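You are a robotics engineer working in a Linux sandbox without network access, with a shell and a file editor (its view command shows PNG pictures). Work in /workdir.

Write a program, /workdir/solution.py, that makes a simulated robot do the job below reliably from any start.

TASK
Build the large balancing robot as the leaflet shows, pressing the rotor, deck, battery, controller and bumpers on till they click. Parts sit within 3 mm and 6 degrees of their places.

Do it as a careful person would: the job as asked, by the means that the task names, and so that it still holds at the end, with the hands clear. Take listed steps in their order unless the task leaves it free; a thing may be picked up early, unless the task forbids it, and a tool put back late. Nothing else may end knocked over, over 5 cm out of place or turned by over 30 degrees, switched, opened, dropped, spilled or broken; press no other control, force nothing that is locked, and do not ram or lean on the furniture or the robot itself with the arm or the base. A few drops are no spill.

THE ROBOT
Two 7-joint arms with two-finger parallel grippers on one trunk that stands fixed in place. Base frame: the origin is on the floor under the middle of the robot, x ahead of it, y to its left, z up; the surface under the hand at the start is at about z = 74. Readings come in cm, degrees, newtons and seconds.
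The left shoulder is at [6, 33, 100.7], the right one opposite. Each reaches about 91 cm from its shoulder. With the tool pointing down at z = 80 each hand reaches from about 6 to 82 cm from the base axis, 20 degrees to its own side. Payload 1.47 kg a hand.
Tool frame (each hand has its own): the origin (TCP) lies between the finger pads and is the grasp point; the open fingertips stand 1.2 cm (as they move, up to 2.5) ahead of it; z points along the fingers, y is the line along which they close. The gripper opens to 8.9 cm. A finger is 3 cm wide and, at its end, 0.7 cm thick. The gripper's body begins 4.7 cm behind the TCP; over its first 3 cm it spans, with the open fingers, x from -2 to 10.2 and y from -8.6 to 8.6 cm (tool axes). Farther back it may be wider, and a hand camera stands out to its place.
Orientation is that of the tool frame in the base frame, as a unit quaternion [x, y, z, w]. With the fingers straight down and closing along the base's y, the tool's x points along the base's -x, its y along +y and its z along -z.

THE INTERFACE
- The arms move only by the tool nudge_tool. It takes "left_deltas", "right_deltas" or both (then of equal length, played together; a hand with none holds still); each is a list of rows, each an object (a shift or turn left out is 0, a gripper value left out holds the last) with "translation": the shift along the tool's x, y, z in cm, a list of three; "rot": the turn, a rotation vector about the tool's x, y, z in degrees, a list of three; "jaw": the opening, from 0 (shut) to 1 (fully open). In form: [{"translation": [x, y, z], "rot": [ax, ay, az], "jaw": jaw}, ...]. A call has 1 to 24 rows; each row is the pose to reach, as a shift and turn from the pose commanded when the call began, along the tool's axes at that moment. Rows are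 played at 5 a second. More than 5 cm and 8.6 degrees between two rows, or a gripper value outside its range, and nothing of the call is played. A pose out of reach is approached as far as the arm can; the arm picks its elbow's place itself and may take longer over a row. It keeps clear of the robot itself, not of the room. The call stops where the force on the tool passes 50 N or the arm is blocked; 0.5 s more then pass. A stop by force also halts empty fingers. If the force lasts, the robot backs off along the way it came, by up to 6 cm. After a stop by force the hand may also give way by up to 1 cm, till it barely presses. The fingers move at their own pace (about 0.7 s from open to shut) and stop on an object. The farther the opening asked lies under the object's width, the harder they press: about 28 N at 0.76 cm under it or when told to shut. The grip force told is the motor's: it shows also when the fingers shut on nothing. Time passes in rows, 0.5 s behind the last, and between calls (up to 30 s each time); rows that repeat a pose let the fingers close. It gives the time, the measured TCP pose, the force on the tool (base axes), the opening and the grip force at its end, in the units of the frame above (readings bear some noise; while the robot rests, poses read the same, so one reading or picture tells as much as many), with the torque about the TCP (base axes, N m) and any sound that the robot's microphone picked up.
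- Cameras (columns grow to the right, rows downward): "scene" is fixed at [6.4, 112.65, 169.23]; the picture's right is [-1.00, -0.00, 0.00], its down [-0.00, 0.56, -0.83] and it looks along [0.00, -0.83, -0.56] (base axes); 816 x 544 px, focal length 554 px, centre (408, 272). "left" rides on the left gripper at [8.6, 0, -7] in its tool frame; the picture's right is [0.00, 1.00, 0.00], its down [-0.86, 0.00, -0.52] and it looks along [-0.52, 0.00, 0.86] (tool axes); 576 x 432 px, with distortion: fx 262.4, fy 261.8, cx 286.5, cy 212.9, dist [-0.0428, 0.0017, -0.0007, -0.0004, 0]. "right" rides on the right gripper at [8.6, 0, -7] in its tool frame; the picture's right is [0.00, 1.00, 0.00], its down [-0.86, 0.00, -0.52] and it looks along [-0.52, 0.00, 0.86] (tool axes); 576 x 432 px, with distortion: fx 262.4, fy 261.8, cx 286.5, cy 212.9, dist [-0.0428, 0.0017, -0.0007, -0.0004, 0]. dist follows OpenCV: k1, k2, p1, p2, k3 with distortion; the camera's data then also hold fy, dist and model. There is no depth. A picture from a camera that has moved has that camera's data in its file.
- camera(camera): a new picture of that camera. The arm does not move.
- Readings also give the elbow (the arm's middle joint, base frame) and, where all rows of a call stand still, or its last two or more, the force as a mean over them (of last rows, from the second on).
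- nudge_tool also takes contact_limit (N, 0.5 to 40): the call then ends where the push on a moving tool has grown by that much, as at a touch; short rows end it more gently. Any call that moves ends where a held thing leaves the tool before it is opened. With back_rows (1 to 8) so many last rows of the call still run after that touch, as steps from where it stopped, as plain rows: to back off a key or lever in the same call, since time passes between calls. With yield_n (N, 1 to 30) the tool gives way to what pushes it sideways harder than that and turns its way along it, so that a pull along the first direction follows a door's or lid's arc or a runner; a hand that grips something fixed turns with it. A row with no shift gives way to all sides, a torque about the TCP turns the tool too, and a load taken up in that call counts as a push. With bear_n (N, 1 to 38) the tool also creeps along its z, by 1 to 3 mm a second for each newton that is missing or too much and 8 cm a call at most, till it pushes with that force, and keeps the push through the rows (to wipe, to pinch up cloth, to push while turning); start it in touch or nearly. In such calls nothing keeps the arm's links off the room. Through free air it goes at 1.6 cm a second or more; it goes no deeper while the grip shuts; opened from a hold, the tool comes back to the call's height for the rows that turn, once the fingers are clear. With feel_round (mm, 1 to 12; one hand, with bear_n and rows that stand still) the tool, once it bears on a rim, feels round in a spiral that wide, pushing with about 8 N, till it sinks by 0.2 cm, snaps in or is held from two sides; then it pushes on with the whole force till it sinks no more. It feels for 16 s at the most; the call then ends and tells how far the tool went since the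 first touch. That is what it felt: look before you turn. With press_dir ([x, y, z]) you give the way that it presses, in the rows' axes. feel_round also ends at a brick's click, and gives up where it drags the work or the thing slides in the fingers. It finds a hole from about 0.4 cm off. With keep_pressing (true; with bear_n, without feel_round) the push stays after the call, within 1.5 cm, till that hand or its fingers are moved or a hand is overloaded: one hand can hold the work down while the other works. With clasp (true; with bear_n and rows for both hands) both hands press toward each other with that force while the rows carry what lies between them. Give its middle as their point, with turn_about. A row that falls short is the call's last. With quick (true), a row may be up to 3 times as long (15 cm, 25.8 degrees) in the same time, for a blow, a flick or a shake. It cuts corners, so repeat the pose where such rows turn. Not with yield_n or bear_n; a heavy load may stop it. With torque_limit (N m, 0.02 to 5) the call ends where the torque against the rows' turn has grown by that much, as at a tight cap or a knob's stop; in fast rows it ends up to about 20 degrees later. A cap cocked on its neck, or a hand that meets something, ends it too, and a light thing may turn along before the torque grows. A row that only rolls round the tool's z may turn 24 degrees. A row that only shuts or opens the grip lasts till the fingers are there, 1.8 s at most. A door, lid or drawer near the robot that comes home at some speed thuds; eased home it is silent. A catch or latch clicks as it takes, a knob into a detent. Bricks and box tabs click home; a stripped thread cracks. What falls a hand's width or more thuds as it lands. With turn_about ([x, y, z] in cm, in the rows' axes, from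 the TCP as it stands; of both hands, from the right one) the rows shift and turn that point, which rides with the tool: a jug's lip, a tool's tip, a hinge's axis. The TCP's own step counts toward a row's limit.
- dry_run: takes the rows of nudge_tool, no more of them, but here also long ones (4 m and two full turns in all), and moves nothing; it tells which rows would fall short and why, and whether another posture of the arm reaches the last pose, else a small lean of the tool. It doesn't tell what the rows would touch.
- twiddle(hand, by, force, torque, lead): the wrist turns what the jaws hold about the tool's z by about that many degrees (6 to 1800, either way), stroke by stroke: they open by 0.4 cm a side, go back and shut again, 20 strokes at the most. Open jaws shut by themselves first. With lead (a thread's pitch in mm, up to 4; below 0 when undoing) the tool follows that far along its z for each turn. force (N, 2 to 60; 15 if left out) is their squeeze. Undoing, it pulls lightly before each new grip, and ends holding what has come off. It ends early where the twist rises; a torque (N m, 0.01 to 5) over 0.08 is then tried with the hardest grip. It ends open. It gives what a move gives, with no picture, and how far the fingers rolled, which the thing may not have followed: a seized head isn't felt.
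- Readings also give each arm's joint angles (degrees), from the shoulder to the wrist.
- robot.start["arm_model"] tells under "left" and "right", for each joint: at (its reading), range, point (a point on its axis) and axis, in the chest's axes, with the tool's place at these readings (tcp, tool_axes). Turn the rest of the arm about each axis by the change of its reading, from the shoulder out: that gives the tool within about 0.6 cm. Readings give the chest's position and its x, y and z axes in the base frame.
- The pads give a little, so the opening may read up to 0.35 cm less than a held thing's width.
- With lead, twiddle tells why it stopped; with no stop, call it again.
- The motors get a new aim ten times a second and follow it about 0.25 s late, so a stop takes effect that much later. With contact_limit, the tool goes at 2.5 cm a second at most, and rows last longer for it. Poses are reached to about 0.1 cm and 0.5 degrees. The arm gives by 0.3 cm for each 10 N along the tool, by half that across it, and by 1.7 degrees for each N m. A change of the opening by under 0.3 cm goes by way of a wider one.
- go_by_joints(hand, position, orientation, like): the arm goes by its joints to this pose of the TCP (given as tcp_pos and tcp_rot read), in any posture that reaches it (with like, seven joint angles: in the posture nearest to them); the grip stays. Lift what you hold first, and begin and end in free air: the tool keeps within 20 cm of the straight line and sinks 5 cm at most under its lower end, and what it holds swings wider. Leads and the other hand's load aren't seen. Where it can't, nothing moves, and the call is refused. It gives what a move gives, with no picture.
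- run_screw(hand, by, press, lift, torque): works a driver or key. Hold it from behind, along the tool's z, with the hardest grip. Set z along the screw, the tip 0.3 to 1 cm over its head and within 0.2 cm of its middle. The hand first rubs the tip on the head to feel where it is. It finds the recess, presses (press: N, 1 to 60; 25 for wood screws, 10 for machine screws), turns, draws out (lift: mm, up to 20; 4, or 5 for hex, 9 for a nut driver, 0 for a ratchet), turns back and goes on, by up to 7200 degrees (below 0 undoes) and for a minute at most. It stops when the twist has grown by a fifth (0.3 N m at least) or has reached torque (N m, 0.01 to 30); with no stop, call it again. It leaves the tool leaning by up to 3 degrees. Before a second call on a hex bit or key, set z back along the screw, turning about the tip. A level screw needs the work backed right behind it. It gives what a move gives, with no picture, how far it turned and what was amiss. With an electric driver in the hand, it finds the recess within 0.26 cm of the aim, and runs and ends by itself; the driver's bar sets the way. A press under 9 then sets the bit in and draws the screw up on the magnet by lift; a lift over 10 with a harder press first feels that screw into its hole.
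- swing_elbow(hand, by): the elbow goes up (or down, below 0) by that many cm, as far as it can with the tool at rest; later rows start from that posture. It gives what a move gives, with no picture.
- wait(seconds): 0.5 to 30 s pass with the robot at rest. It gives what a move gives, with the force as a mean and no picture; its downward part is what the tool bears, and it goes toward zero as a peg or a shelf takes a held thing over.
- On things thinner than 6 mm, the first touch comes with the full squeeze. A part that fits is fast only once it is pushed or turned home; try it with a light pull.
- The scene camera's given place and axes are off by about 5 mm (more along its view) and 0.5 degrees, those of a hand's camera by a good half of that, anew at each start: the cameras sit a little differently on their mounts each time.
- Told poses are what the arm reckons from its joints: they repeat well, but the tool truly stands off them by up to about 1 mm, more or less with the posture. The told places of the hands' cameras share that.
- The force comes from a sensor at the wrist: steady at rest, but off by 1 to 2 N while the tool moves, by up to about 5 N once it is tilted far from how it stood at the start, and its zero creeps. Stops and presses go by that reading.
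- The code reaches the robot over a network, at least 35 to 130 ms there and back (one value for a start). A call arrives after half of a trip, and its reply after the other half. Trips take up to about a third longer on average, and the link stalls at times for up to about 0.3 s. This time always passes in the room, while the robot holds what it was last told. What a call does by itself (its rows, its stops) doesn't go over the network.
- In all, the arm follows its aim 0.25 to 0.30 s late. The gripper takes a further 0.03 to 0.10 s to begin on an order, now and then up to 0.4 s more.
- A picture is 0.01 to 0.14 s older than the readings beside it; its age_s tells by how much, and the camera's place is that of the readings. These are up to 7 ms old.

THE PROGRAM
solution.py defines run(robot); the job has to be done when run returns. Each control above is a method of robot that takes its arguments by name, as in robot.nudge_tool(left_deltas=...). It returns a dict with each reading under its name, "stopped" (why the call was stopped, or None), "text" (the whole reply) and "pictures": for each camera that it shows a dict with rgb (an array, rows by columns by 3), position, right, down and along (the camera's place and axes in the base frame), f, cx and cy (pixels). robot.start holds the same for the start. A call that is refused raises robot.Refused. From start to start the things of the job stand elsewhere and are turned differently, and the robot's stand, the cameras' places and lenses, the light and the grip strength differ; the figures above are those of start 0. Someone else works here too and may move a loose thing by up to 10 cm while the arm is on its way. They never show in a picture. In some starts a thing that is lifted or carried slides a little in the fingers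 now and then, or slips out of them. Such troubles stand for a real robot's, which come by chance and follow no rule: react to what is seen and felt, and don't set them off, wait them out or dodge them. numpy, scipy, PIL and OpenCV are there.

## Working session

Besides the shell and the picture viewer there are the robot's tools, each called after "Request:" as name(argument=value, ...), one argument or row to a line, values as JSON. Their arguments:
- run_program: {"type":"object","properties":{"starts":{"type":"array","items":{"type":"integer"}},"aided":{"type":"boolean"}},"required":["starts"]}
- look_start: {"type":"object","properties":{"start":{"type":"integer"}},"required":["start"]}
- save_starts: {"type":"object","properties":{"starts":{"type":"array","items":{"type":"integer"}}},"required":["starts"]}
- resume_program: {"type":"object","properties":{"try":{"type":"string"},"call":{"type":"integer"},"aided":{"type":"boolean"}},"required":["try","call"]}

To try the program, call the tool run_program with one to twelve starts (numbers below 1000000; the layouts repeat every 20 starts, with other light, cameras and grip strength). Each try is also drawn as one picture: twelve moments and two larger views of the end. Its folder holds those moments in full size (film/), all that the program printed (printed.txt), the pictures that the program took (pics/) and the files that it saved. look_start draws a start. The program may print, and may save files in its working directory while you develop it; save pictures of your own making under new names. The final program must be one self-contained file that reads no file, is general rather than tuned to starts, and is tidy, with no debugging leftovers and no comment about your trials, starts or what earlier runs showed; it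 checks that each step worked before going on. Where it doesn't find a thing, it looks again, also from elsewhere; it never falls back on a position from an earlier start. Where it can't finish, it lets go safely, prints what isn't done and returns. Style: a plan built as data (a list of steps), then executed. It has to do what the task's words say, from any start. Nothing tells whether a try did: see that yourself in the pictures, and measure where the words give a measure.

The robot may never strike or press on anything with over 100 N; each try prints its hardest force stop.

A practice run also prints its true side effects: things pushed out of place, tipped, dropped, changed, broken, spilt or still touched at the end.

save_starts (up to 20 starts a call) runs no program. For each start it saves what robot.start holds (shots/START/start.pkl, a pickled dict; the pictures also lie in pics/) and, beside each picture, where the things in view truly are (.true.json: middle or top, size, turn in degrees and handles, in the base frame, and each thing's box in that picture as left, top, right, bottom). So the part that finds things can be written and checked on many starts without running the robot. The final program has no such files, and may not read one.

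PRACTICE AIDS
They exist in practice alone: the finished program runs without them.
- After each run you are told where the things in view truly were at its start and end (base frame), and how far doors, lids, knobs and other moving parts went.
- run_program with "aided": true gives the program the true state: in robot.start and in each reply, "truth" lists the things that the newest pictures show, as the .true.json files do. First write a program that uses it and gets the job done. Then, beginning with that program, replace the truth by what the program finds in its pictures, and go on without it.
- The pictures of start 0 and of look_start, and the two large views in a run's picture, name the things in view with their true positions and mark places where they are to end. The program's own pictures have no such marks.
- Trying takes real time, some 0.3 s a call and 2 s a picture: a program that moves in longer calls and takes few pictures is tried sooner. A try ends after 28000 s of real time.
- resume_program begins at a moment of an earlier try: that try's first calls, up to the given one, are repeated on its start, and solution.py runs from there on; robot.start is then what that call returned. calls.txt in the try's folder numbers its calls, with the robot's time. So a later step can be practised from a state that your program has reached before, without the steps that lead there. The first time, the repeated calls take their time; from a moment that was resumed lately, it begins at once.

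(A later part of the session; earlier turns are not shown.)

View /workdir/v/m.png

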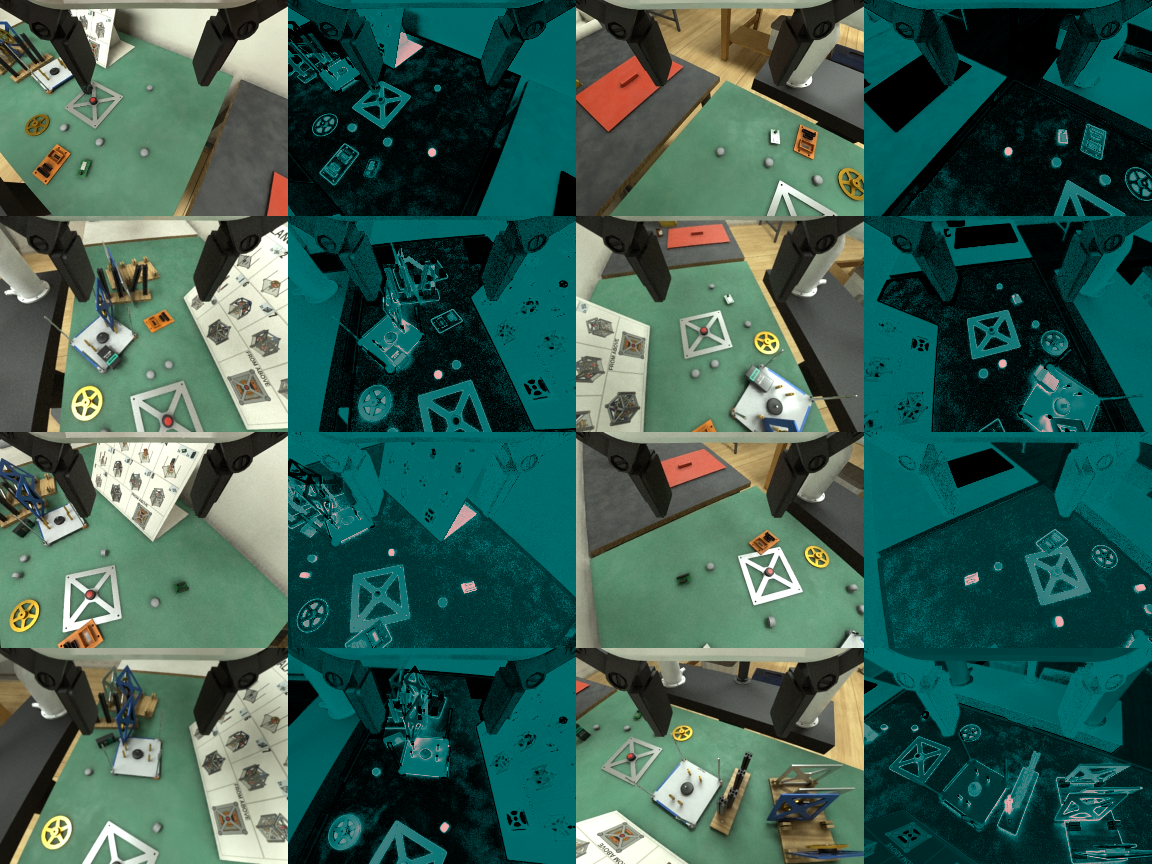

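```bash
cd /workdir; wc -l src/*.py dev/*.py; cat mkdev.sh
```

```text
   210 src/a_geom.py
   125 src/b_models.py
   207 src/c_vision.py
   124 src/d_find.py
   116 src/d_stray.py
   157 src/e_arm.py
    57 src/f_plan.py
   155 src/g_bench.py
   159 src/h_choose.py
   198 src/i_build.py
    14 src/z_main.py
    29 dev/camlib.py
     8 dev/crop.py
    26 dev/data.py
     9 dev/dr.py
    37 dev/dv.py
    41 dev/e1.py
    18 dev/mont.py
    16 dev/ortho.py
    83 dev/pfit.py
    22 dev/show.py
    31 dev/t1.py
     9 dev/t10.py
    12 dev/t2.py
    24 dev/t3.py
    23 dev/t4.py
     4 dev/t5.py
    10 dev/t6.py
    33 dev/t7.py
    10 dev/t8.py
    16 dev/t9.py
    58 dev/trace.py
   111 dev/x1.py
    12 dev/x2.py
    15 dev/x3.py
    33 dev/x4.py
    37 dev/x5.py
    43 dev/xlib.py
  2292 total
#!/bin/bash
cd /workdir; cat src/[a-z]_*.py dev/trace.py dev/${1:-x4}.py > solution.py; python -c "import ast;ast.parse(open('solution.py').read())"
```

```bash
cd /workdir; cat src/a_geom.py src/b_models.py
```

```text
"""Builds the large balancing robot as its leaflet shows.

Every part is found and measured with the hand cameras, by fitting a model of it to the edges in
the pictures. The job is the list PLAN; each step is picked, aligned, pushed home and checked.
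Lengths are in cm, angles in degrees and forces in newtons.
"""
import functools
import itertools
import re
from dataclasses import dataclass, replace

import cv2
import numpy as np
from scipy.ndimage import gaussian_filter1d
from scipy.spatial.distance import cdist
from scipy.spatial.transform import Rotation

TABLE_Z = 74.0
EPS = 1e-9


# ---------------------------------------------------------------- poses

def pose(x=0.0, y=0.0, z=0.0, yaw=0.0, pitch=0.0, roll=0.0):
    T = np.eye(4)
    T[:3, :3] = Rotation.from_euler('ZYX', [yaw, pitch, roll], degrees=True).as_matrix()
    T[:3, 3] = x, y, z
    return T


def twist(v):
    """The pose of a shift v[:3] and a rotation vector v[3:] (degrees)."""
    T = np.eye(4)
    T[:3, :3] = Rotation.from_rotvec(v[3:], degrees=True).as_matrix()
    T[:3, 3] = v[:3]
    return T


def untwist(T):
    return np.r_[T[:3, 3], Rotation.from_matrix(T[:3, :3]).as_rotvec(degrees=True)]


def inv(T):
    out = np.eye(4)
    out[:3, :3] = T[:3, :3].T
    out[:3, 3] = -T[:3, :3].T @ T[:3, 3]
    return out


def apply(T, points):
    return np.asarray(points, float) @ T[:3, :3].T + T[:3, 3]


def yaw_of(T):
    return float(np.degrees(np.arctan2(T[1, 0], T[0, 0])))


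def wrap(angle, period=360.0):
    return (angle + period / 2) % period - period / 2


def raised(T, dz):
    return pose(z=dz) @ T


def unit(v):
    return v / (np.linalg.norm(v, axis=-1, keepdims=True) + EPS)


def turn_onto(a, b):
    """The shortest turn that brings direction a onto direction b."""
    return twist(np.r_[0, 0, 0, Rotation.align_vectors([b], [a])[0].as_rotvec(degrees=True)])


def ranked(options):
    """The options that can be done, each a tuple led by its cost, the cheapest first."""
    return sorted((option for option in options if option[0] < np.inf), key=lambda option: option[0])


# ---------------------------------------------------------------- solids

# name: (R, G, B) in a balanced picture, and the spread of log brightness, redness and blueness
COLOURS = {
    'table': ((75, 112, 88), (0.5, 0.08, 0.07)), 'white': ((168, 175, 167), (0.25, 0.07, 0.06)),
    'grey': ((122, 124, 116), (0.6, 0.08, 0.08)), 'steel': ((112, 115, 103), (0.5, 0.12, 0.12)),
    'black': ((32, 33, 29), (0.6, 0.13, 0.13)), 'brass': ((112, 90, 22), (0.8, 0.14, 0.35)),
    'orange': ((155, 90, 32), (0.6, 0.13, 0.25)), 'blue': ((36, 66, 108), (0.6, 0.25, 0.2)),
    'board': ((33, 82, 42), (0.5, 0.3, 0.18)), 'wood': ((115, 97, 64), (0.5, 0.08, 0.1)),
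    'red': ((173, 55, 45), (0.5, 0.3, 0.2)), 'paper': ((160, 158, 136), (0.4, 0.07, 0.07)),
    'unsure': ((0, 0, 0), (1, 1, 1)),
}
COLOUR_ID = {name: i for i, name in enumerate(COLOURS)}
PALETTE, SPREAD = (np.array(column, float) for column in zip(*COLOURS.values()))


class Solid:
    """A convex prism: an anticlockwise outline drawn up from z0 to z1, then moved by `frame`."""

    def __init__(self, outline, z0, z1, colour, frame=np.eye(4)):
        outline = np.asarray(outline, float)
        low = np.c_[outline, np.full(len(outline), z0)]
        high = np.c_[outline, np.full(len(outline), z1)]
        along = np.roll(low, -1, 0) - low
        normals = np.r_[unit(np.cross(along, [0, 0, 1])), [[0, 0, -1], [0, 0, 1]]]
        self.normals = normals @ frame[:3, :3].T
        self.offsets = np.sum(self.normals * apply(frame, np.r_[low, low[:1], high[:1]]), 1)
        low, high = apply(frame, low), apply(frame, high)
        self.edges = [*zip(low, np.roll(low, -1, 0)), *zip(high, np.roll(high, -1, 0)),
                      *zip(low, high)]
        self.corners = np.r_[low, high]
        self.centre = self.corners.mean(0)
        self.radius = np.linalg.norm(self.corners - self.centre, axis=1).max()
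        self.colour = COLOUR_ID[colour]

    def hit(self, origin, rays):
        """How far along each ray the solid is met (inf where it is missed)."""
        slope = rays @ self.normals.T
        gap = self.offsets - self.normals @ origin
        t = gap / np.where(np.abs(slope) < EPS, EPS, slope)
        enter = np.where(slope < 0, t, -np.inf).max(1)
        leave = np.where(slope >= 0, t, np.inf).min(1)
        return np.where((enter < leave) & (enter > 0), enter, np.inf)

    def distance(self, points):
        """A lower bound of each point's distance from the solid."""
        return (points @ self.normals.T - self.offsets).max(1)


def box(x, y, size_x, size_y, z0, z1, colour, frame=np.eye(4)):
    corners = np.array([[-1, -1], [1, -1], [1, 1], [-1, 1]]) * [size_x / 2, size_y / 2]
    return Solid(corners + [x, y], z0, z1, colour, frame)


def disc(x, y, diameter, z0, z1, colour, frame=np.eye(4)):
    sides = 10 if diameter < 1 else 20 if diameter < 4 else 36
    angles = np.arange(sides) * 2 * np.pi / sides
    radius = diameter / (1 + np.cos(np.pi / sides))
    return Solid(radius * np.c_[np.cos(angles), np.sin(angles)] + [x, y], z0, z1, colour, frame)


class Shape:
    """A union of solids, with points spread along their edges."""

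    def __init__(self, solids, spacing=0.15):
        self.solids = solids
        points, tangents = [], []
        for a, b in itertools.chain(*(solid.edges for solid in solids)):
            count = int(round(np.linalg.norm(b - a) / spacing))
            points += [a + (b - a) * (k + 0.5) / count for k in range(count)]
            tangents += [unit(b - a)] * count
        self.points, self.tangents = np.array(points), np.array(tangents)
        self.spacing = spacing
        self.corners = np.concatenate([solid.corners for solid in solids])
        self.outline = np.r_[self.corners, self.points[::max(1, int(0.6 / spacing))]]
        self.centres = np.array([solid.centre for solid in solids])
        self.radii = np.array([solid.radius for solid in solids])
        self.low, self.high = self.corners.min(0), self.corners.max(0)
        self.middle = (self.low + self.high) / 2

    def distance(self, points):
        return np.min([solid.distance(points) for solid in self.solids], 0)


@dataclass(eq=False)
class Thing:
    kind: str
    shape: Shape
    pose: np.ndarray
    base: 'Thing' = None     # the rack or floor plate that it stands on

    def outline(self):
        return apply(self.pose, self.shape.outline)

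    def centred(self):
        """Its frame, moved to its middle."""
        return self.pose @ pose(*self.shape.middle)


def move(things, change):
    for thing in things:
        thing.pose = twist(untwist(change @ thing.pose))


def gap(a, b):
    """The room between two things, or a lower bound of it; below 0 where they overlap."""
    room = 5.0
    for one, other in ((a, b), (b, a)):
        points = apply(inv(other.pose) @ one.pose, one.shape.outline)
        points = points[np.all((points > other.shape.low - room) & (points < other.shape.high + room), 1)]
        if len(points):
            room = min(room, other.shape.distance(points).min())
    return room


def cast(things, origin, rays):
    """Distance and colour of what each unit ray meets first; the table lies behind all."""
    depth = np.full(len(rays), np.inf)
    colour = np.full(len(rays), COLOUR_ID['table'])
    for thing in things:
        start, local = apply(inv(thing.pose), origin), rays @ thing.pose[:3, :3]
        towards = thing.shape.centres - start
        squared = np.sum(towards ** 2, 1) - thing.shape.radii ** 2
        near = local @ towards.T > np.where(squared > 0, np.sqrt(np.abs(squared)), -np.inf)
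        for k in np.flatnonzero(near.any(0)):
            solid, rows = thing.shape.solids[k], np.flatnonzero(near[:, k])
            t = solid.hit(start, local[rows])
            closer = t < depth[rows]
            depth[rows[closer]], colour[rows[closer]] = t[closer], solid.colour
    return depth, colour


# ---------------------------------------------------------------- the parts

SIDE = 14.6
ROD_AT = 6.5
CORNERS = [(-ROD_AT, -ROD_AT), (ROD_AT, -ROD_AT), (ROD_AT, ROD_AT), (-ROD_AT, ROD_AT)]
STANDOFFS = [(-1.4, 4.1), (1.4, 4.1), (-2.0, -3.9), (2.0, -3.9)]
FLOOR_TOP = 1.58
POST_LENGTH = 12.1
POST_PINS, FACE_SLOTS = (-6.9, -2.3, 2.3, 6.9), (-8.4, -2.8, 2.8, 8.4)
UPRIGHT = pose(z=POST_LENGTH / 2, roll=90)


def crossed_frame(side, bar, brace, hub, z0, z1, colour, frame=np.eye(4)):
    """A square frame with two diagonal braces and a square hub."""
    bars = [box(0, (side - bar) / 2, side, bar, z0, z1, colour, frame @ pose(yaw=yaw))
            for yaw in (0, 90, 180, 270)]
    braces = [box(0, 0, (side - bar) * 2 ** 0.5, brace, z0, z1, colour, frame @ pose(yaw=yaw))
              for yaw in (45, -45)]
    return bars + braces + [box(0, 0, hub, hub, z0, z1, colour, frame)]


def walls(x, y, size_x, size_y, thickness, z0, z1, colour):
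    return [solid for s in (-0.5, 0.5) for solid in (
        box(x + s * (size_x - thickness), y, thickness, size_y, z0, z1, colour),
        box(x, y + s * (size_y - thickness), size_x, thickness, z0, z1, colour))]


def floor_solids():
    top = FLOOR_TOP
    solids = [box(0, 0, SIDE, SIDE, top - 0.06, top, 'white'), box(0, 0, SIDE - 0.1, SIDE - 0.1, 1.35, top - 0.06, 'table'),
              box(0, 7.06, 10.4, 0.52, top - 0.05, top + 0.01, 'blue'),
              box(7.06, 0, 0.52, 10.4, top - 0.05, top + 0.01, 'blue'),
              disc(0, 0, 3.58, top, 2.4, 'black'), disc(0, 0, 0.5, 2.4, 4.0, 'unsure')]
    for x, y in CORNERS:
        solids += [disc(x, y, 2.2, 0, 1.35, 'unsure'), disc(x, y, 0.5, top, 15.0, 'unsure'),
                   box(x, y, 1.7, 1.7, top - 0.01, top + 0.02, 'unsure')]
    for x, y in STANDOFFS:
        solids += [disc(x, y, 0.6, top, 4.8, 'brass'), disc(x, y, 0.4, 4.8, 5.6, 'unsure')]
    return solids


def deck_solids():
    return [box(0, 0, 5.62, 9.15, 0, 0.4, 'orange'), *walls(0, 1.95, 3.95, 2.55, 0.2, 0.4, 1.55, 'orange'),
            box(0, 1.95, 1.9, 0.7, 0.39, 0.45, 'black'), box(0, -1.22, 2.57, 0.88, 0.4, 1.25, 'black'),
            box(0, -2.73, 3.78, 0.88, 0.4, 1.25, 'black')]


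def controller_solids():
    return [box(0, 0, 4.2, 2.6, 0.85, 1.02, 'board'), box(0, 0.75, 2.1, 0.48, 0, 0.85, 'black'),
            box(0, -0.75, 3.38, 0.48, 0, 0.85, 'black'), box(-0.75, 0, 1.9, 1.08, 1.02, 1.35, 'grey'),
            disc(1.2, 0, 0.8, 1.02, 2.02, 'black')]


def post_solids():
    return [box(0, 0, 0.8, 0.8, 0, POST_LENGTH, 'black')] + [
        box(x, y, 0.57, 0.57, 0, POST_LENGTH, 'black') for x in (-0.5, 0.5) for y in (-0.5, 0.5)]


def face_solids(colour):
    return crossed_frame(POST_LENGTH - 0.02, 1.2, 1.4, 3.6, -0.15, 0.15, colour, UPRIGHT)


SHAPES = {
    'floor': Shape(floor_solids()),
    'rotor': Shape([disc(0, 0, 7.57, 0, 0.45, 'brass'), disc(0, 0, 2.0, 0.45, 1.47, 'brass'),
                    disc(0, 0, 0.52, 1.46, 1.48, 'black')]),
    'deck': Shape(deck_solids()),
    'battery': Shape([box(0, 0, 3.3, 1.95, 0, 6.3, 'black')]),
    'controller': Shape(controller_solids(), 0.1),
    'post': Shape(post_solids()),
    'drive face': Shape(face_solids('blue') + [disc(0, 0, 7.55, 1.05, 1.48, 'brass', UPRIGHT),
                                               disc(0, 0, 3.5, 0.15, 1.05, 'black', UPRIGHT)]),
    'plain face': Shape(face_solids('steel')),
    'top': Shape(crossed_frame(SIDE, 1.62, 1.42, 3.63, 0.27, 0.3, 'grey')
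                 + [disc(0, 0, 2.5, 0.3, 1.62, 'black'), disc(0, 0, 1.55, 1.62, 1.82, 'red')]),
    'bumper': Shape([disc(0, 0, 2.19, 0, 1.0, 'grey'), disc(0, 0, 1.98, 1.0, 1.22, 'grey'),
                     disc(0, 0, 1.2, 1.22, 1.42, 'grey')], 0.1),
    'post rack': Shape([box(0, 0, 4.95, 18.0, 0, 1.4, 'wood')]
                       + [disc(0, y, 0.45, 1.4, 3.9, 'unsure') for y in POST_PINS]),
    'face rack': Shape([box(0, 0, 13.2, 21.0, 0, 1.2, 'wood')]
                       + [box(x, y + side, 2.0, 0.5, 1.2, 3.3, 'unsure')
                          for x in (-5.4, 5.4) for y in FACE_SLOTS for side in (-0.45, 0.45)]),
    'leaflet': Shape([box(0, 14.85, 42, 29.7, -0.3, 0, 'paper', pose(z=0.3, roll=60))], 0.4),
    'shoulder': Shape([disc(0, 0, 15, 0, 34, 'unsure')], 1.0),
}
RACKED = {
    'post rack': [('post', pose(0, y, 1.4)) for y in POST_PINS],
    'face rack': [('drive face' if y > 0 else 'plain face', pose(0, y, 1.2)) for y in FACE_SLOTS],
}


def unpacked(kind):
    """A thing of this kind, facing the robot, and what stands in it."""
    first = Thing(kind, SHAPES[kind], pose(z=TABLE_Z, yaw=-90))
    return [first] + [Thing(part, SHAPES[part], first.pose @ T, first) for part, T in RACKED.get(kind, [])]


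def tip_reach(width):
    """How far the fingertips stand ahead of the TCP: the fingers swing on 5.5 cm links."""
    return float(np.sqrt(5.5 ** 2 - (width / 2 - 0.94) ** 2) - 3.0)


@functools.cache
def hand_mask(width, margin=0.12):
    """What of the gripper hides things from its camera at this opening, in the tool frame."""
    tip = tip_reach(width)
    solids = [box(0.6, 0, 5.6, 10.6, -9, -4.55, 'unsure')]
    for side in (-1, 1):
        solids += [box(0, side * (width / 2 + 0.3), 3 + 2 * margin, 0.6 + 2 * margin, tip - 3.7, tip + margin, 'unsure'),
                   box(0, side * (width / 2 + 0.7), 2.6, 1.5, tip - 5, tip - 0.8, 'unsure'),
                   box(0, side * (width / 4 + 3.2), 3.0, 6.4, -5, tip - 3.4, 'unsure')]
    return Shape(solids, 2.0)


@functools.cache
def hand_body(width):
    """The room that the gripper and its camera take at this opening, drawn on far up the arm."""
    solids = [box(0, 0, 7.2, 10.8, -30, -4.7, 'unsure'), box(7.3, 0, 7.8, 3.0, -30, -6.1, 'unsure'),
              box(-4.6, 0, 3.0, 3.2, -30, -7.9, 'unsure')]
    for yaw in (0, 180):
        frame = pose(yaw=yaw) @ pose(y=width / 2, z=tip_reach(width), yaw=90, roll=-90)
        solids += [Solid([(0, 0), (0.6, 0), (1.2, 1), (1.2, 3.4), (0, 3.4)], -1.5, 1.5, 'unsure', frame),
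                   Solid([(0, 3.4), (1.6, 3.4), (5.2, 5.6), (5.2, 30), (0, 30)], -1.5, 1.5, 'unsure', frame)]
    return Shape(solids, 0.6)
```

```bash
cd /workdir; cat src/c_vision.py src/d_find.py src/d_stray.py
```

```text
# ---------------------------------------------------------------- pictures and model fitting

CAMERA_MOUNT = pose(8.6, 0, -7) @ pose(pitch=-31.14) @ pose(yaw=90)


def balanced(rgb):
    """The picture with brightness and colour cast taken out, judged by the green table."""
    image = rgb.astype(np.float32)
    pixels = cv2.resize(image, None, fx=0.25, fy=0.25, interpolation=cv2.INTER_AREA).reshape(-1, 3)
    r, g, b = pixels.T
    green = (g > 1.15 * r) & (g > 0.98 * b) & (g > 45)
    if green.sum() < 200:
        return image
    return image * (PALETTE[COLOUR_ID['table']] / np.median(pixels[green], 0)).astype(np.float32)


class View:
    """A hand camera's picture. `mount` corrects where the camera is told to be."""

    def __init__(self, picture, tcp, mount, fingers):
        self.image = balanced(picture['rgb'])
        u, _, vt = np.linalg.svd(np.array([picture[k] for k in ('right', 'down', 'along')], float).T)
        self.tool = np.eye(4)
        self.tool[:3, :3], self.tool[:3, 3] = u @ vt @ CAMERA_MOUNT[:3, :3].T, tcp
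        self.told = self.tool @ CAMERA_MOUNT
        self.mount, self.pose = mount, self.told @ mount
        self.focal = np.array([picture['f'], picture['fy']])
        self.middle = np.array([picture['cx'], picture['cy']])
        self.dist = np.array(picture['dist'], float)
        self.fingers, self.others = fingers, []

    def project(self, points):
        """Pixels of points in the base frame; far outside for what the lens cannot see."""
        local = apply(inv(self.pose), points)
        x, y = (local[:, :2] / np.maximum(local[:, 2:], 0.5)).T
        k1, k2, p1, p2 = self.dist[:4]
        r2 = x * x + y * y
        gain = 1 + k1 * r2 + k2 * r2 * r2
        bent = np.c_[x * gain + 2 * p1 * x * y + p2 * (r2 + 2 * x * x),
                     y * gain + p1 * (r2 + 2 * y * y) + 2 * p2 * x * y]
        return np.where(((local[:, 2] > 0.5) & (r2 < 4))[:, None], bent * self.focal + self.middle, -99)

    def inside(self, pixels, margin=0):
        height, width = self.image.shape[:2]
        return np.all((pixels >= margin) & (pixels <= [width - 1 - margin, height - 1 - margin]), -1)

    def sample(self, pixels, image=None):
        return cv2.remap(self.image if image is None else image, pixels.astype(np.float32), None,
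                         cv2.INTER_LINEAR, borderMode=cv2.BORDER_REPLICATE)

    def rays(self, pixels):
        (fx, fy), (cx, cy) = self.focal, self.middle
        flat = cv2.undistortPoints(pixels.reshape(-1, 1, 2).astype(float),
                                   np.array([[fx, 0, cx], [0, fy, cy], [0, 0, 1]]), self.dist)[:, 0]
        return unit(np.c_[flat, np.ones(len(flat))] @ self.pose[:3, :3].T)

    def occluders(self, scene):
        own = Thing('hand', self.fingers, self.pose @ inv(self.mount) @ inv(CAMERA_MOUNT))
        return [*scene, own, *self.others]


def colour_axes():
    """For each pair of colours, the weights on R, G and B that tell them apart despite shading."""
    axes = np.zeros((len(PALETTE), len(PALETTE), 3))
    for (i, a), (j, b) in itertools.permutations(enumerate(PALETTE), 2):
        spread = 8.0 ** 2 * np.eye(3) + 0.15 ** 2 * (np.outer(a, a) + np.outer(b, b))
        weights = np.linalg.solve(spread, b - a)
        axes[i, j] = weights / (weights @ (b - a))
    return axes


COLOUR_AXES = colour_axes()


class Edges:
    """The edges of a thing that a view should show: where its colour meets another."""

    def __init__(self, view, thing, scene):
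        self.view, self.thing = view, thing
        eye = view.pose[:3, 3]
        points = apply(thing.pose, thing.shape.points)
        keep = np.flatnonzero(view.inside(view.project(points), 6))
        self.local = np.zeros((0, 3))
        if not len(keep):
            return
        pixel = np.median(np.linalg.norm(points[keep] - eye, axis=1)) / view.focal[0]
        keep = keep[::max(1, int(2.5 * pixel / thing.shape.spacing))]
        depth = np.linalg.norm(points[keep] - eye, axis=1)
        rays = (points[keep] - eye) / depth[:, None]
        across = np.cross(thing.shape.tangents[keep] @ thing.pose[:3, :3].T, rays)
        things = view.occluders([thing, *(other for other in scene if other is not thing)])
        rows = np.flatnonzero((cast(things, eye, rays)[0] > depth - 0.04)
                              & (np.linalg.norm(across, axis=1) > 0.15))
        across = unit(across[rows]) / view.focal[0]
        beside = np.concatenate([unit(rays[rows] + k * across) for k in (-1.6, -0.1, 0.1, 1.6)])
        far_a, a, b, far_b = cast(things, eye, beside)[1].reshape(4, -1)
        good = (a != b) & (a == far_a) & (b == far_b) & (np.maximum(a, b) != COLOUR_ID['unsure'])
        self.local = thing.shape.points[keep[rows[good]]]
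        self.tangents = thing.shape.tangents[keep[rows[good]]]
        self.colours = a[good], b[good]

    def __len__(self):
        return len(self.local)

    def measure(self, reach):
        """Looks up to `reach` pixels to either side of each edge point for the edge.

        Gives the points, how many pixels each moves across its edge per cm of shift, the pixels
        by which the edge was found off, and how clear it was (0 to 1).
        """
        view, T = self.view, self.thing.pose
        points, tangents = apply(T, self.local), self.tangents @ T[:3, :3].T
        pixels = view.project(points)
        jacobian = np.stack([view.project(points + d) - pixels for d in 0.01 * np.eye(3)], 2) * 100
        along = unit(np.einsum('nij,nj->ni', jacobian, tangents))
        normal = np.c_[-along[:, 1], along[:, 0]]
        across = np.einsum('nij,nj->ni', jacobian, np.cross(tangents, points - view.pose[:3, 3]))
        normal *= np.sign(np.sum(normal * across, 1))[:, None]
        steps = np.arange(-reach - 3, reach + 3.1, 0.5)
        lines = pixels[:, None] + steps[None, :, None] * normal[:, None]
        profile = sum(view.sample(lines + k * along[:, None]) for k in (-1, 0, 1)) / 3
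        signal = np.einsum('nsc,nc->ns', profile, COLOUR_AXES[self.colours])
        slope = 2 * gaussian_filter1d(signal, 1.6, axis=1, order=1, mode='nearest')
        left, mid, right = slope[:, 5:-7], slope[:, 6:-6], slope[:, 7:-5]
        merit = np.where((mid >= left) & (mid > right), np.minimum(mid, 0.2), 0)
        merit = merit * (1 - 0.5 * (steps[6:-6] / reach) ** 2)
        rows, best = np.arange(len(points)), merit.argmax(1)
        left, mid, right = left[rows, best], mid[rows, best], right[rows, best]
        bend = np.minimum(left - 2 * mid + right, -EPS)
        offset = steps[6 + best] + np.clip(0.25 * (left - right) / bend, -0.5, 0.5)
        clear = np.clip((mid - 0.04) / 0.1, 0, 1) * (merit[rows, best] > 0) * view.inside(pixels, 2)
        return points, np.einsum('ni,nij->nj', normal, jacobian), offset, clear

    def found(self):
        """How many of the edge points the picture bears out."""
        if not len(self):
            return 0.0
        _, _, offset, clear = self.measure(3)
        return float(np.sum((clear > 0.2) * np.exp(-(offset / 1.2) ** 2)))


def twist_columns(frame, points, gradient):
    """Pixels that edge points move per cm and degree of a twist in `frame`."""
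    turn = np.radians(np.cross(points - frame[:3, 3], gradient))
    return np.c_[gradient @ frame[:3, :3], turn @ frame[:3, :3]]


def robust_solve(A, offset, clear, sigma, drift, scale):
    """The step that best explains the offsets, given how far each unknown may drift in all."""
    step = np.zeros(len(sigma))
    for width in (2 * scale, scale, scale, scale, scale):
        weight = clear / (1 + ((offset - A @ step) / width) ** 2) ** 2
        H = A.T @ (A * weight[:, None]) + np.diag(sigma ** -2.0)
        step = np.linalg.solve(H, A.T @ (weight * offset) - drift / sigma ** 2)
    return step


def fit(things, views, scene, sigma, reaches=(8, 4, 2, 2), frame=None):
    """Moves the things, as one, to where the views show them; gives the share of edges that fit.

    `sigma` is how far they may be off along and about each axis of `frame` (the first thing's).
    """
    sigma = np.asarray(sigma, float)
    start = frame = things[0].pose if frame is None else frame
    for reach in reaches:
        seen = [edges for view in views for thing in things if len(edges := Edges(view, thing, scene))]
        if sum(map(len, seen)) < 8:
            return 0.0
        for _ in range(2):
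            points, gradient, offset, clear = map(np.concatenate, zip(*(e.measure(reach) for e in seen)))
            step = robust_solve(twist_columns(frame, points, gradient), offset, clear, sigma,
                                untwist(inv(start) @ frame), 0.5 * reach)
            move(things, frame @ twist(step) @ inv(frame))
            frame = frame @ twist(step)
    return sum(edges.found() for edges in seen) / sum(map(len, seen))


def calibrate(views, things, scene, mount, reaches=(6, 4, 3, 2, 2)):
    """Fits how the camera sits on its hand, together with the things that lie on the table."""
    sigma = np.array([0.3] * 3 + [0.3] * 3 + [2, 2, 0.01, 0.02, 0.02, 5] * len(things)
                     + [0.01] * 3 * len(views))
    first_slip = 6 + 6 * len(things)
    slips = np.zeros((len(views), 3))
    starts = [thing.pose for thing in things]
    for reach in reaches:
        blocks = []
        for (v, view), (k, thing) in itertools.product(enumerate(views), enumerate(things)):
            edges = Edges(view, thing, scene)
            if len(edges):
                points, gradient, offset, clear = edges.measure(reach)
                A = np.zeros((len(points), len(sigma)))
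                A[:, :6] = -twist_columns(view.pose, points, gradient)
                A[:, 6 + 6 * k:12 + 6 * k] = twist_columns(thing.pose, points, gradient)
                A[:, first_slip + 3 * v:first_slip + 3 * v + 3] = -gradient
                blocks.append((A, offset, clear))
        drift = np.concatenate([untwist(mount), *(untwist(inv(start) @ thing.pose)
                                                  for start, thing in zip(starts, things)), *slips])
        step = robust_solve(*map(np.concatenate, zip(*blocks)), sigma, drift, 0.5 * reach)
        mount = mount @ twist(step[:6])
        slips += step[first_slip:].reshape(-1, 3)
        for k, thing in enumerate(things):
            thing.pose = thing.pose @ twist(step[6 + 6 * k:12 + 6 * k])
        for view, slip in zip(views, slips):
            view.mount, view.pose = mount, pose(*slip) @ view.told @ mount
    return mount



# ---------------------------------------------------------------- finding things on the table

CELL = 0.35
GRID = np.stack(np.meshgrid(np.arange(14, 92, CELL), np.arange(-66, 76, CELL), indexing='ij'), -1)
ON_TABLE = (1.0, 1.0, 0.01, 0.02, 0.02, 8.0)


def tones(rgb):
    """Log brightness, redness and blueness."""
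    r, g, b = np.moveaxis(np.log(np.maximum(rgb, 0) + 12), -1, 0)
    return np.stack([(r + g + b) / 3, r - g, b - g], -1)


def likeness(rgb, colour):
    """How much each pixel looks like a colour of the palette, from 0 to 1."""
    return np.exp(-0.5 * np.sum(((tones(rgb) - tones(PALETTE[colour])) / SPREAD[colour]) ** 2, -1))


def ground(thing):
    """The place on the table under a thing."""
    return pose(*thing.pose[:2, 3], TABLE_Z)


def cells_of(points):
    return np.round((points[:, :2] - GRID[0, 0]) / CELL).astype(np.int32)


def covered(points, margin=0.0):
    """The cells of the grid that lie within the convex hull of these points, or near it."""
    outside = np.ones(GRID.shape[:2], np.uint8)
    cv2.fillConvexPoly(outside, cv2.convexHull(np.fliplr(cells_of(points)).copy()), 0)
    return cv2.distanceTransform(outside, cv2.DIST_L2, 3) * CELL <= margin


def sketch(things):
    """The things from above, with cuts through them and a ring of table: spots by colour and height."""
    centre = ground(things[0])[:3, 3]
    corners = np.concatenate([apply(thing.pose, thing.shape.corners) for thing in things]) - centre
    xs, ys = (np.arange(corners[:, k].min() - 1.5, corners[:, k].max() + 1.5, CELL / 2) for k in (0, 1))
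    spots = np.stack(np.meshgrid(xs, ys, indexing='ij'), -1)
    rays = unit(np.c_[spots.reshape(-1, 2), np.full(spots.size // 2, -1e4)])
    depth, colour = (a.reshape(spots.shape[:2]) for a in cast(things, centre + [0, 0, 1e4], rays))
    height = np.where(np.isfinite(depth), 1e4 + depth * rays[:, 2].reshape(depth.shape), 0).round()
    apart = cv2.distanceTransform((colour == COLOUR_ID['table']).astype(np.uint8), cv2.DIST_L2, 3) * CELL / 2
    usable = ((apart == 0) & (height <= 15)) | ((apart > 0.4) & (apart < 1.4))
    marks = [np.c_[spots[usable], height[usable], colour[usable]]]
    for thing, z in itertools.product(things, (1, 7)):
        points = np.c_[spots[height > z + 2], np.full(np.sum(height > z + 2), z)]
        for solid in thing.shape.solids:
            cut = points[solid.distance(apply(inv(thing.pose), points + centre)) < 0]
            marks.append(np.c_[cut, np.full(len(cut), solid.colour)])
    marks = np.concatenate(marks)
    layers = {}
    for c in set(marks[:, 3].astype(int)) - {COLOUR_ID['unsure']}:
        chosen = marks[marks[:, 3] == c]
        if len(chosen) > 0.2 * np.sqrt(colour.size):
            for z in np.unique(chosen[:, 2]):
                layers[c, z] = chosen[chosen[:, 2] == z, :2], 1 / len(chosen)
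    return layers


class Survey:
    """Several views laid over one another on level planes above the table."""

    def __init__(self, views):
        self.views = views
        self.maps, self.planes = {}, {}
        self.open = []
        for view in views:
            height, width = view.image.shape[:2]
            pixels = np.stack(np.meshgrid(np.arange(2, width, 4), np.arange(2, height, 4)), -1)
            depth = cast(view.occluders([]), view.pose[:3, 3], view.rays(pixels))[0]
            free = cv2.erode(np.isinf(depth).reshape(pixels.shape[:2]).astype(np.float32), np.ones((3, 3)))
            self.open.append(cv2.resize(free, (width, height)))

    def plane(self, height):
        if height not in self.planes:
            grid = np.dstack([GRID, np.full(GRID.shape[:2], TABLE_Z + height)])
            self.planes[height] = []
            for view, free in zip(self.views, self.open):
                pixels = view.project(grid.reshape(-1, 3)).reshape(GRID.shape)
                nearness = (40 / np.linalg.norm(grid - view.pose[:3, 3], axis=-1)) ** 4
                weight = view.sample(pixels, free) * view.inside(pixels) * nearness
                self.planes[height].append((view.sample(pixels), weight.astype(np.float32)))
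        return self.planes[height]

    def map(self, colour, height):
        if (colour, height) not in self.maps:
            plane = self.plane(height)
            total = sum(likeness(rgb, colour) * weight for rgb, weight in plane)
            self.maps[colour, height] = np.float32(total / (sum(weight for _, weight in plane) + 0.01))
        return self.maps[colour, height]

    def table(self):
        """The cells of the grid that lie on the table."""
        green = cv2.erode(np.uint8(self.map(COLOUR_ID['table'], 0) > 0.4), np.ones((5, 5)))
        _, labels, stats, _ = cv2.connectedComponentsWithStats(green)
        large = 1 + np.flatnonzero(stats[1:, cv2.CC_STAT_AREA] * CELL ** 2 > 100)
        return covered(GRID[np.isin(labels, large)])

    def matches(self, things, turns, allowed, count):
        """The best places for the things by their colours, as (score, change of pose)."""
        layers = sketch(things)
        radius = max(np.linalg.norm(spots, axis=1).max() for spots, _ in layers.values())
        half = int(radius / CELL) + 1
        colours = {colour for colour, _ in layers}
        best, best_yaw = np.zeros((2, *GRID.shape[:2]))
        for yaw in np.arange(-turns / 2, turns / 2, min(15, 45 / radius)):
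            shares = dict.fromkeys(colours, 0)
            for (colour, height), (spots, weight) in layers.items():
                kernel = np.zeros((2 * half + 1,) * 2, np.float32)
                cells = np.round(spots @ pose(yaw=yaw)[:2, :2].T / CELL).astype(int) + half
                np.add.at(kernel, tuple(cells.T), weight)
                shares[colour] += cv2.filter2D(self.map(colour, height), -1, kernel,
                                               borderType=cv2.BORDER_CONSTANT)
            score = np.prod([np.maximum(share, 0) + 0.01 for share in shares.values()], 0) ** (1 / len(colours))
            best_yaw[score > best] = yaw
            best = np.maximum(best, score)
        peaks = np.argwhere((best == cv2.dilate(best, np.ones((7, 7)))) & (best > 0.1) & allowed)
        peaks = peaks[np.argsort(-best[tuple(peaks.T)])[:count]]
        return [(best[i, j], pose(*GRID[i, j], TABLE_Z, best_yaw[i, j]) @ inv(ground(things[0])))
                for i, j in peaks]


# ---------------------------------------------------------------- finding a part that fell

class Evidence:
    """Where a view shows something of these colours that the known scene does not explain."""

    def __init__(self, view, scene, table, colours):
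        self.view, self.eye = view, view.pose[:3, 3]
        rgb = view.image[::2, ::2]
        size = rgb.shape[:2]
        self.rays = view.rays(2 * np.stack(np.meshgrid(np.arange(size[1]), np.arange(size[0])), -1))
        depth, expected = cast(view.occluders(scene), self.eye, self.rays)
        to_table = (TABLE_Z - self.eye[2]) / np.minimum(self.rays[:, 2], -EPS)
        cells = cells_of(self.eye + np.minimum(to_table, 500)[:, None] * self.rays)
        beyond = np.isinf(depth) & ~np.pad(table, 1)[tuple(np.clip(cells + 1, 0, np.add(table.shape, 1)).T)]
        expected[beyond | (expected == COLOUR_ID['paper'])] = COLOUR_ID['unsure']
        known = np.zeros(size)
        for colour in np.unique(expected):
            alike = 1.0 if colour == COLOUR_ID['unsure'] else likeness(rgb, colour) ** 0.5
            known = np.maximum(known, alike * cv2.dilate(np.uint8(expected == colour).reshape(size), np.ones((3, 3))))
        wanted = np.max([likeness(rgb, colour) ** 0.5 for colour in colours], 0)
        self.merit = np.float32(np.log(0.15 + (1.2 + 1.3 * wanted) * (1 - known) + 0.85 * wanted * known))
        self.depth = np.float32(np.minimum(depth, to_table)).reshape(size)

    def seeds(self, count, random):
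        """Points in space behind the pixels that speak most for the part."""
        chance = np.maximum(np.float64(cv2.blur(self.merit, (3, 3)).ravel()), 0) ** 2 + EPS
        chosen = random.choice(len(chance), count, p=chance / chance.sum())
        depth = self.depth.ravel()[chosen] - 16 * random.random(count) ** 2
        return self.eye + np.minimum(depth, 500)[:, None] * self.rays[chosen]

    def weigh(self, points, normals, blur):
        """For each row of surface points, the merit of the pixels that they would cover."""
        pixels = np.float32(self.view.project(points.reshape(-1, 3))).reshape(len(points), -1, 2)
        towards = self.eye - points
        distance = np.sqrt(np.einsum('nmi,nmi->nm', towards, towards))
        facing = np.maximum(np.einsum('nmi,nmi->nm', towards, normals), 0) / distance
        seen = self.view.inside(pixels) * (distance < self.view.sample(pixels / 2, self.depth))
        return np.mean(seen * facing * self.view.sample(pixels / 2, cv2.GaussianBlur(self.merit, (0, 0), blur)), 1)


def surface_marks(shape, random, count=80):
    """Points spread over a shape's surface, taken from its middle, with their normals."""
    points = random.uniform(shape.low - 0.05, shape.high + 0.05, (20000, 3))
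    points = points[np.abs(shape.distance(points) - 0.025) < 0.025][:count]
    slopes = [shape.distance(points + step) - shape.distance(points) for step in 1e-4 * np.eye(3)]
    return points - shape.middle, unit(np.transpose(slopes))


def stray_poses(shape, views, scene, table, count=6):
    """Distinct poses, in any attitude, for a shape to cover what the scene leaves unexplained."""
    random = np.random.default_rng(0)
    evidence = [Evidence(view, scene, table, {solid.colour for solid in shape.solids}) for view in views]
    marks, normals = surface_marks(shape, random)
    radius = np.linalg.norm(marks, axis=1).max()

    def placed(turns, places):
        return marks @ turns.transpose(0, 2, 1) + places[:, None]

    def scores(turns, places, blur):
        points, turned_normals = placed(turns, places), normals @ turns.transpose(0, 2, 1)
        sunk = np.maximum(TABLE_Z - points[..., 2].min(1), 0)
        return np.mean([one.weigh(points, turned_normals, blur) for one in evidence], 0) - 0.1 * sunk

    seeds = np.concatenate([one.seeds(8000 // len(views), random) for one in evidence])
    turns = Rotation.random(len(seeds), random).as_matrix()
    places = seeds - np.einsum('nij,nj->ni', turns, random.choice(marks, len(seeds)))
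    for keep, stride in (1500, 1.0), (600, 0.6), (300, 0.4), (150, 0.25), (100, 0.12):
        best = scores(turns, places, 2.5 * stride)
        order = np.argsort(-best)[:keep]
        turns, places, best = turns[order], places[order], best[order]
        for _ in range(25):
            steps = random.normal(0, stride, (2, keep, 3))
            trial = Rotation.from_rotvec(steps[0] / radius).as_matrix() @ turns, places + steps[1]
            score = scores(*trial, 2.5 * stride)
            better = score > best
            turns[better], places[better], best[better] = trial[0][better], trial[1][better], score[better]
    found, clouds = [], []
    for k in np.argsort(-best):
        cloud = placed(turns, places)[k]
        if len(found) < count and all(cdist(cloud, other).min(1).mean() > 0.25 + 0.1 * radius for other in clouds):
            T = np.eye(4)
            T[:3, :3], T[:3, 3] = turns[k], places[k]
            found.append(T @ pose(*-shape.middle))
            clouds.append(cloud)
    return found


def resting(shape, T):
    """The pose nearest to T in which a shape lies square on the table."""
    up = T[2, :3] * (np.abs(T[2, :3]) == np.abs(T[2, :3]).max())
    middle = pose(*apply(T, shape.middle))
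    T = middle @ turn_onto(T[:3, :3] @ up, [0, 0, 1]) @ inv(middle) @ T
    return raised(T, TABLE_Z - apply(T, shape.corners)[:, 2].min())


def locate(thing, views, others, table):
    """The pose in which the views show a part that may lie anyhow, and the share of edges that fit."""
    shape, middle = thing.shape, pose(*thing.shape.middle)
    poses = stray_poses(shape, views, others, table)
    turns = [middle @ twist(np.r_[0, 0, 0, turn]) @ inv(middle)
             for turn in Rotation.create_group('O').as_rotvec(degrees=True)]
    alike = [turn for turn in turns if np.abs(np.ptp(apply(turn, shape.corners), axis=0) - shape.high + shape.low).max() < 0.9]
    starts = [thing.pose, *poses] + [poses[0] @ turn for turn in alike] + [resting(shape, poses[0] @ turn) for turn in alike]

    def refined(T, reaches):
        trial = replace(thing, pose=T)
        share = fit([trial], views, others + [trial], (0.7, 0.7, 0.7, 8, 8, 8), reaches, trial.centred())
        support = min(trial.outline()[:, 2].min() - TABLE_Z, max(0, min(gap(trial, other) for other in others)))
        found = sum(Edges(view, trial, others).found() for view in views)
        return -found * share / (1 + (support / 0.5) ** 2), share, trial.pose

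    rough = ranked(refined(T, (6, 3)) for T in starts)
    _, share, T = ranked(refined(T, (3, 2, 2)) for _, _, T in rough[:4])[0]
    return T, share
```

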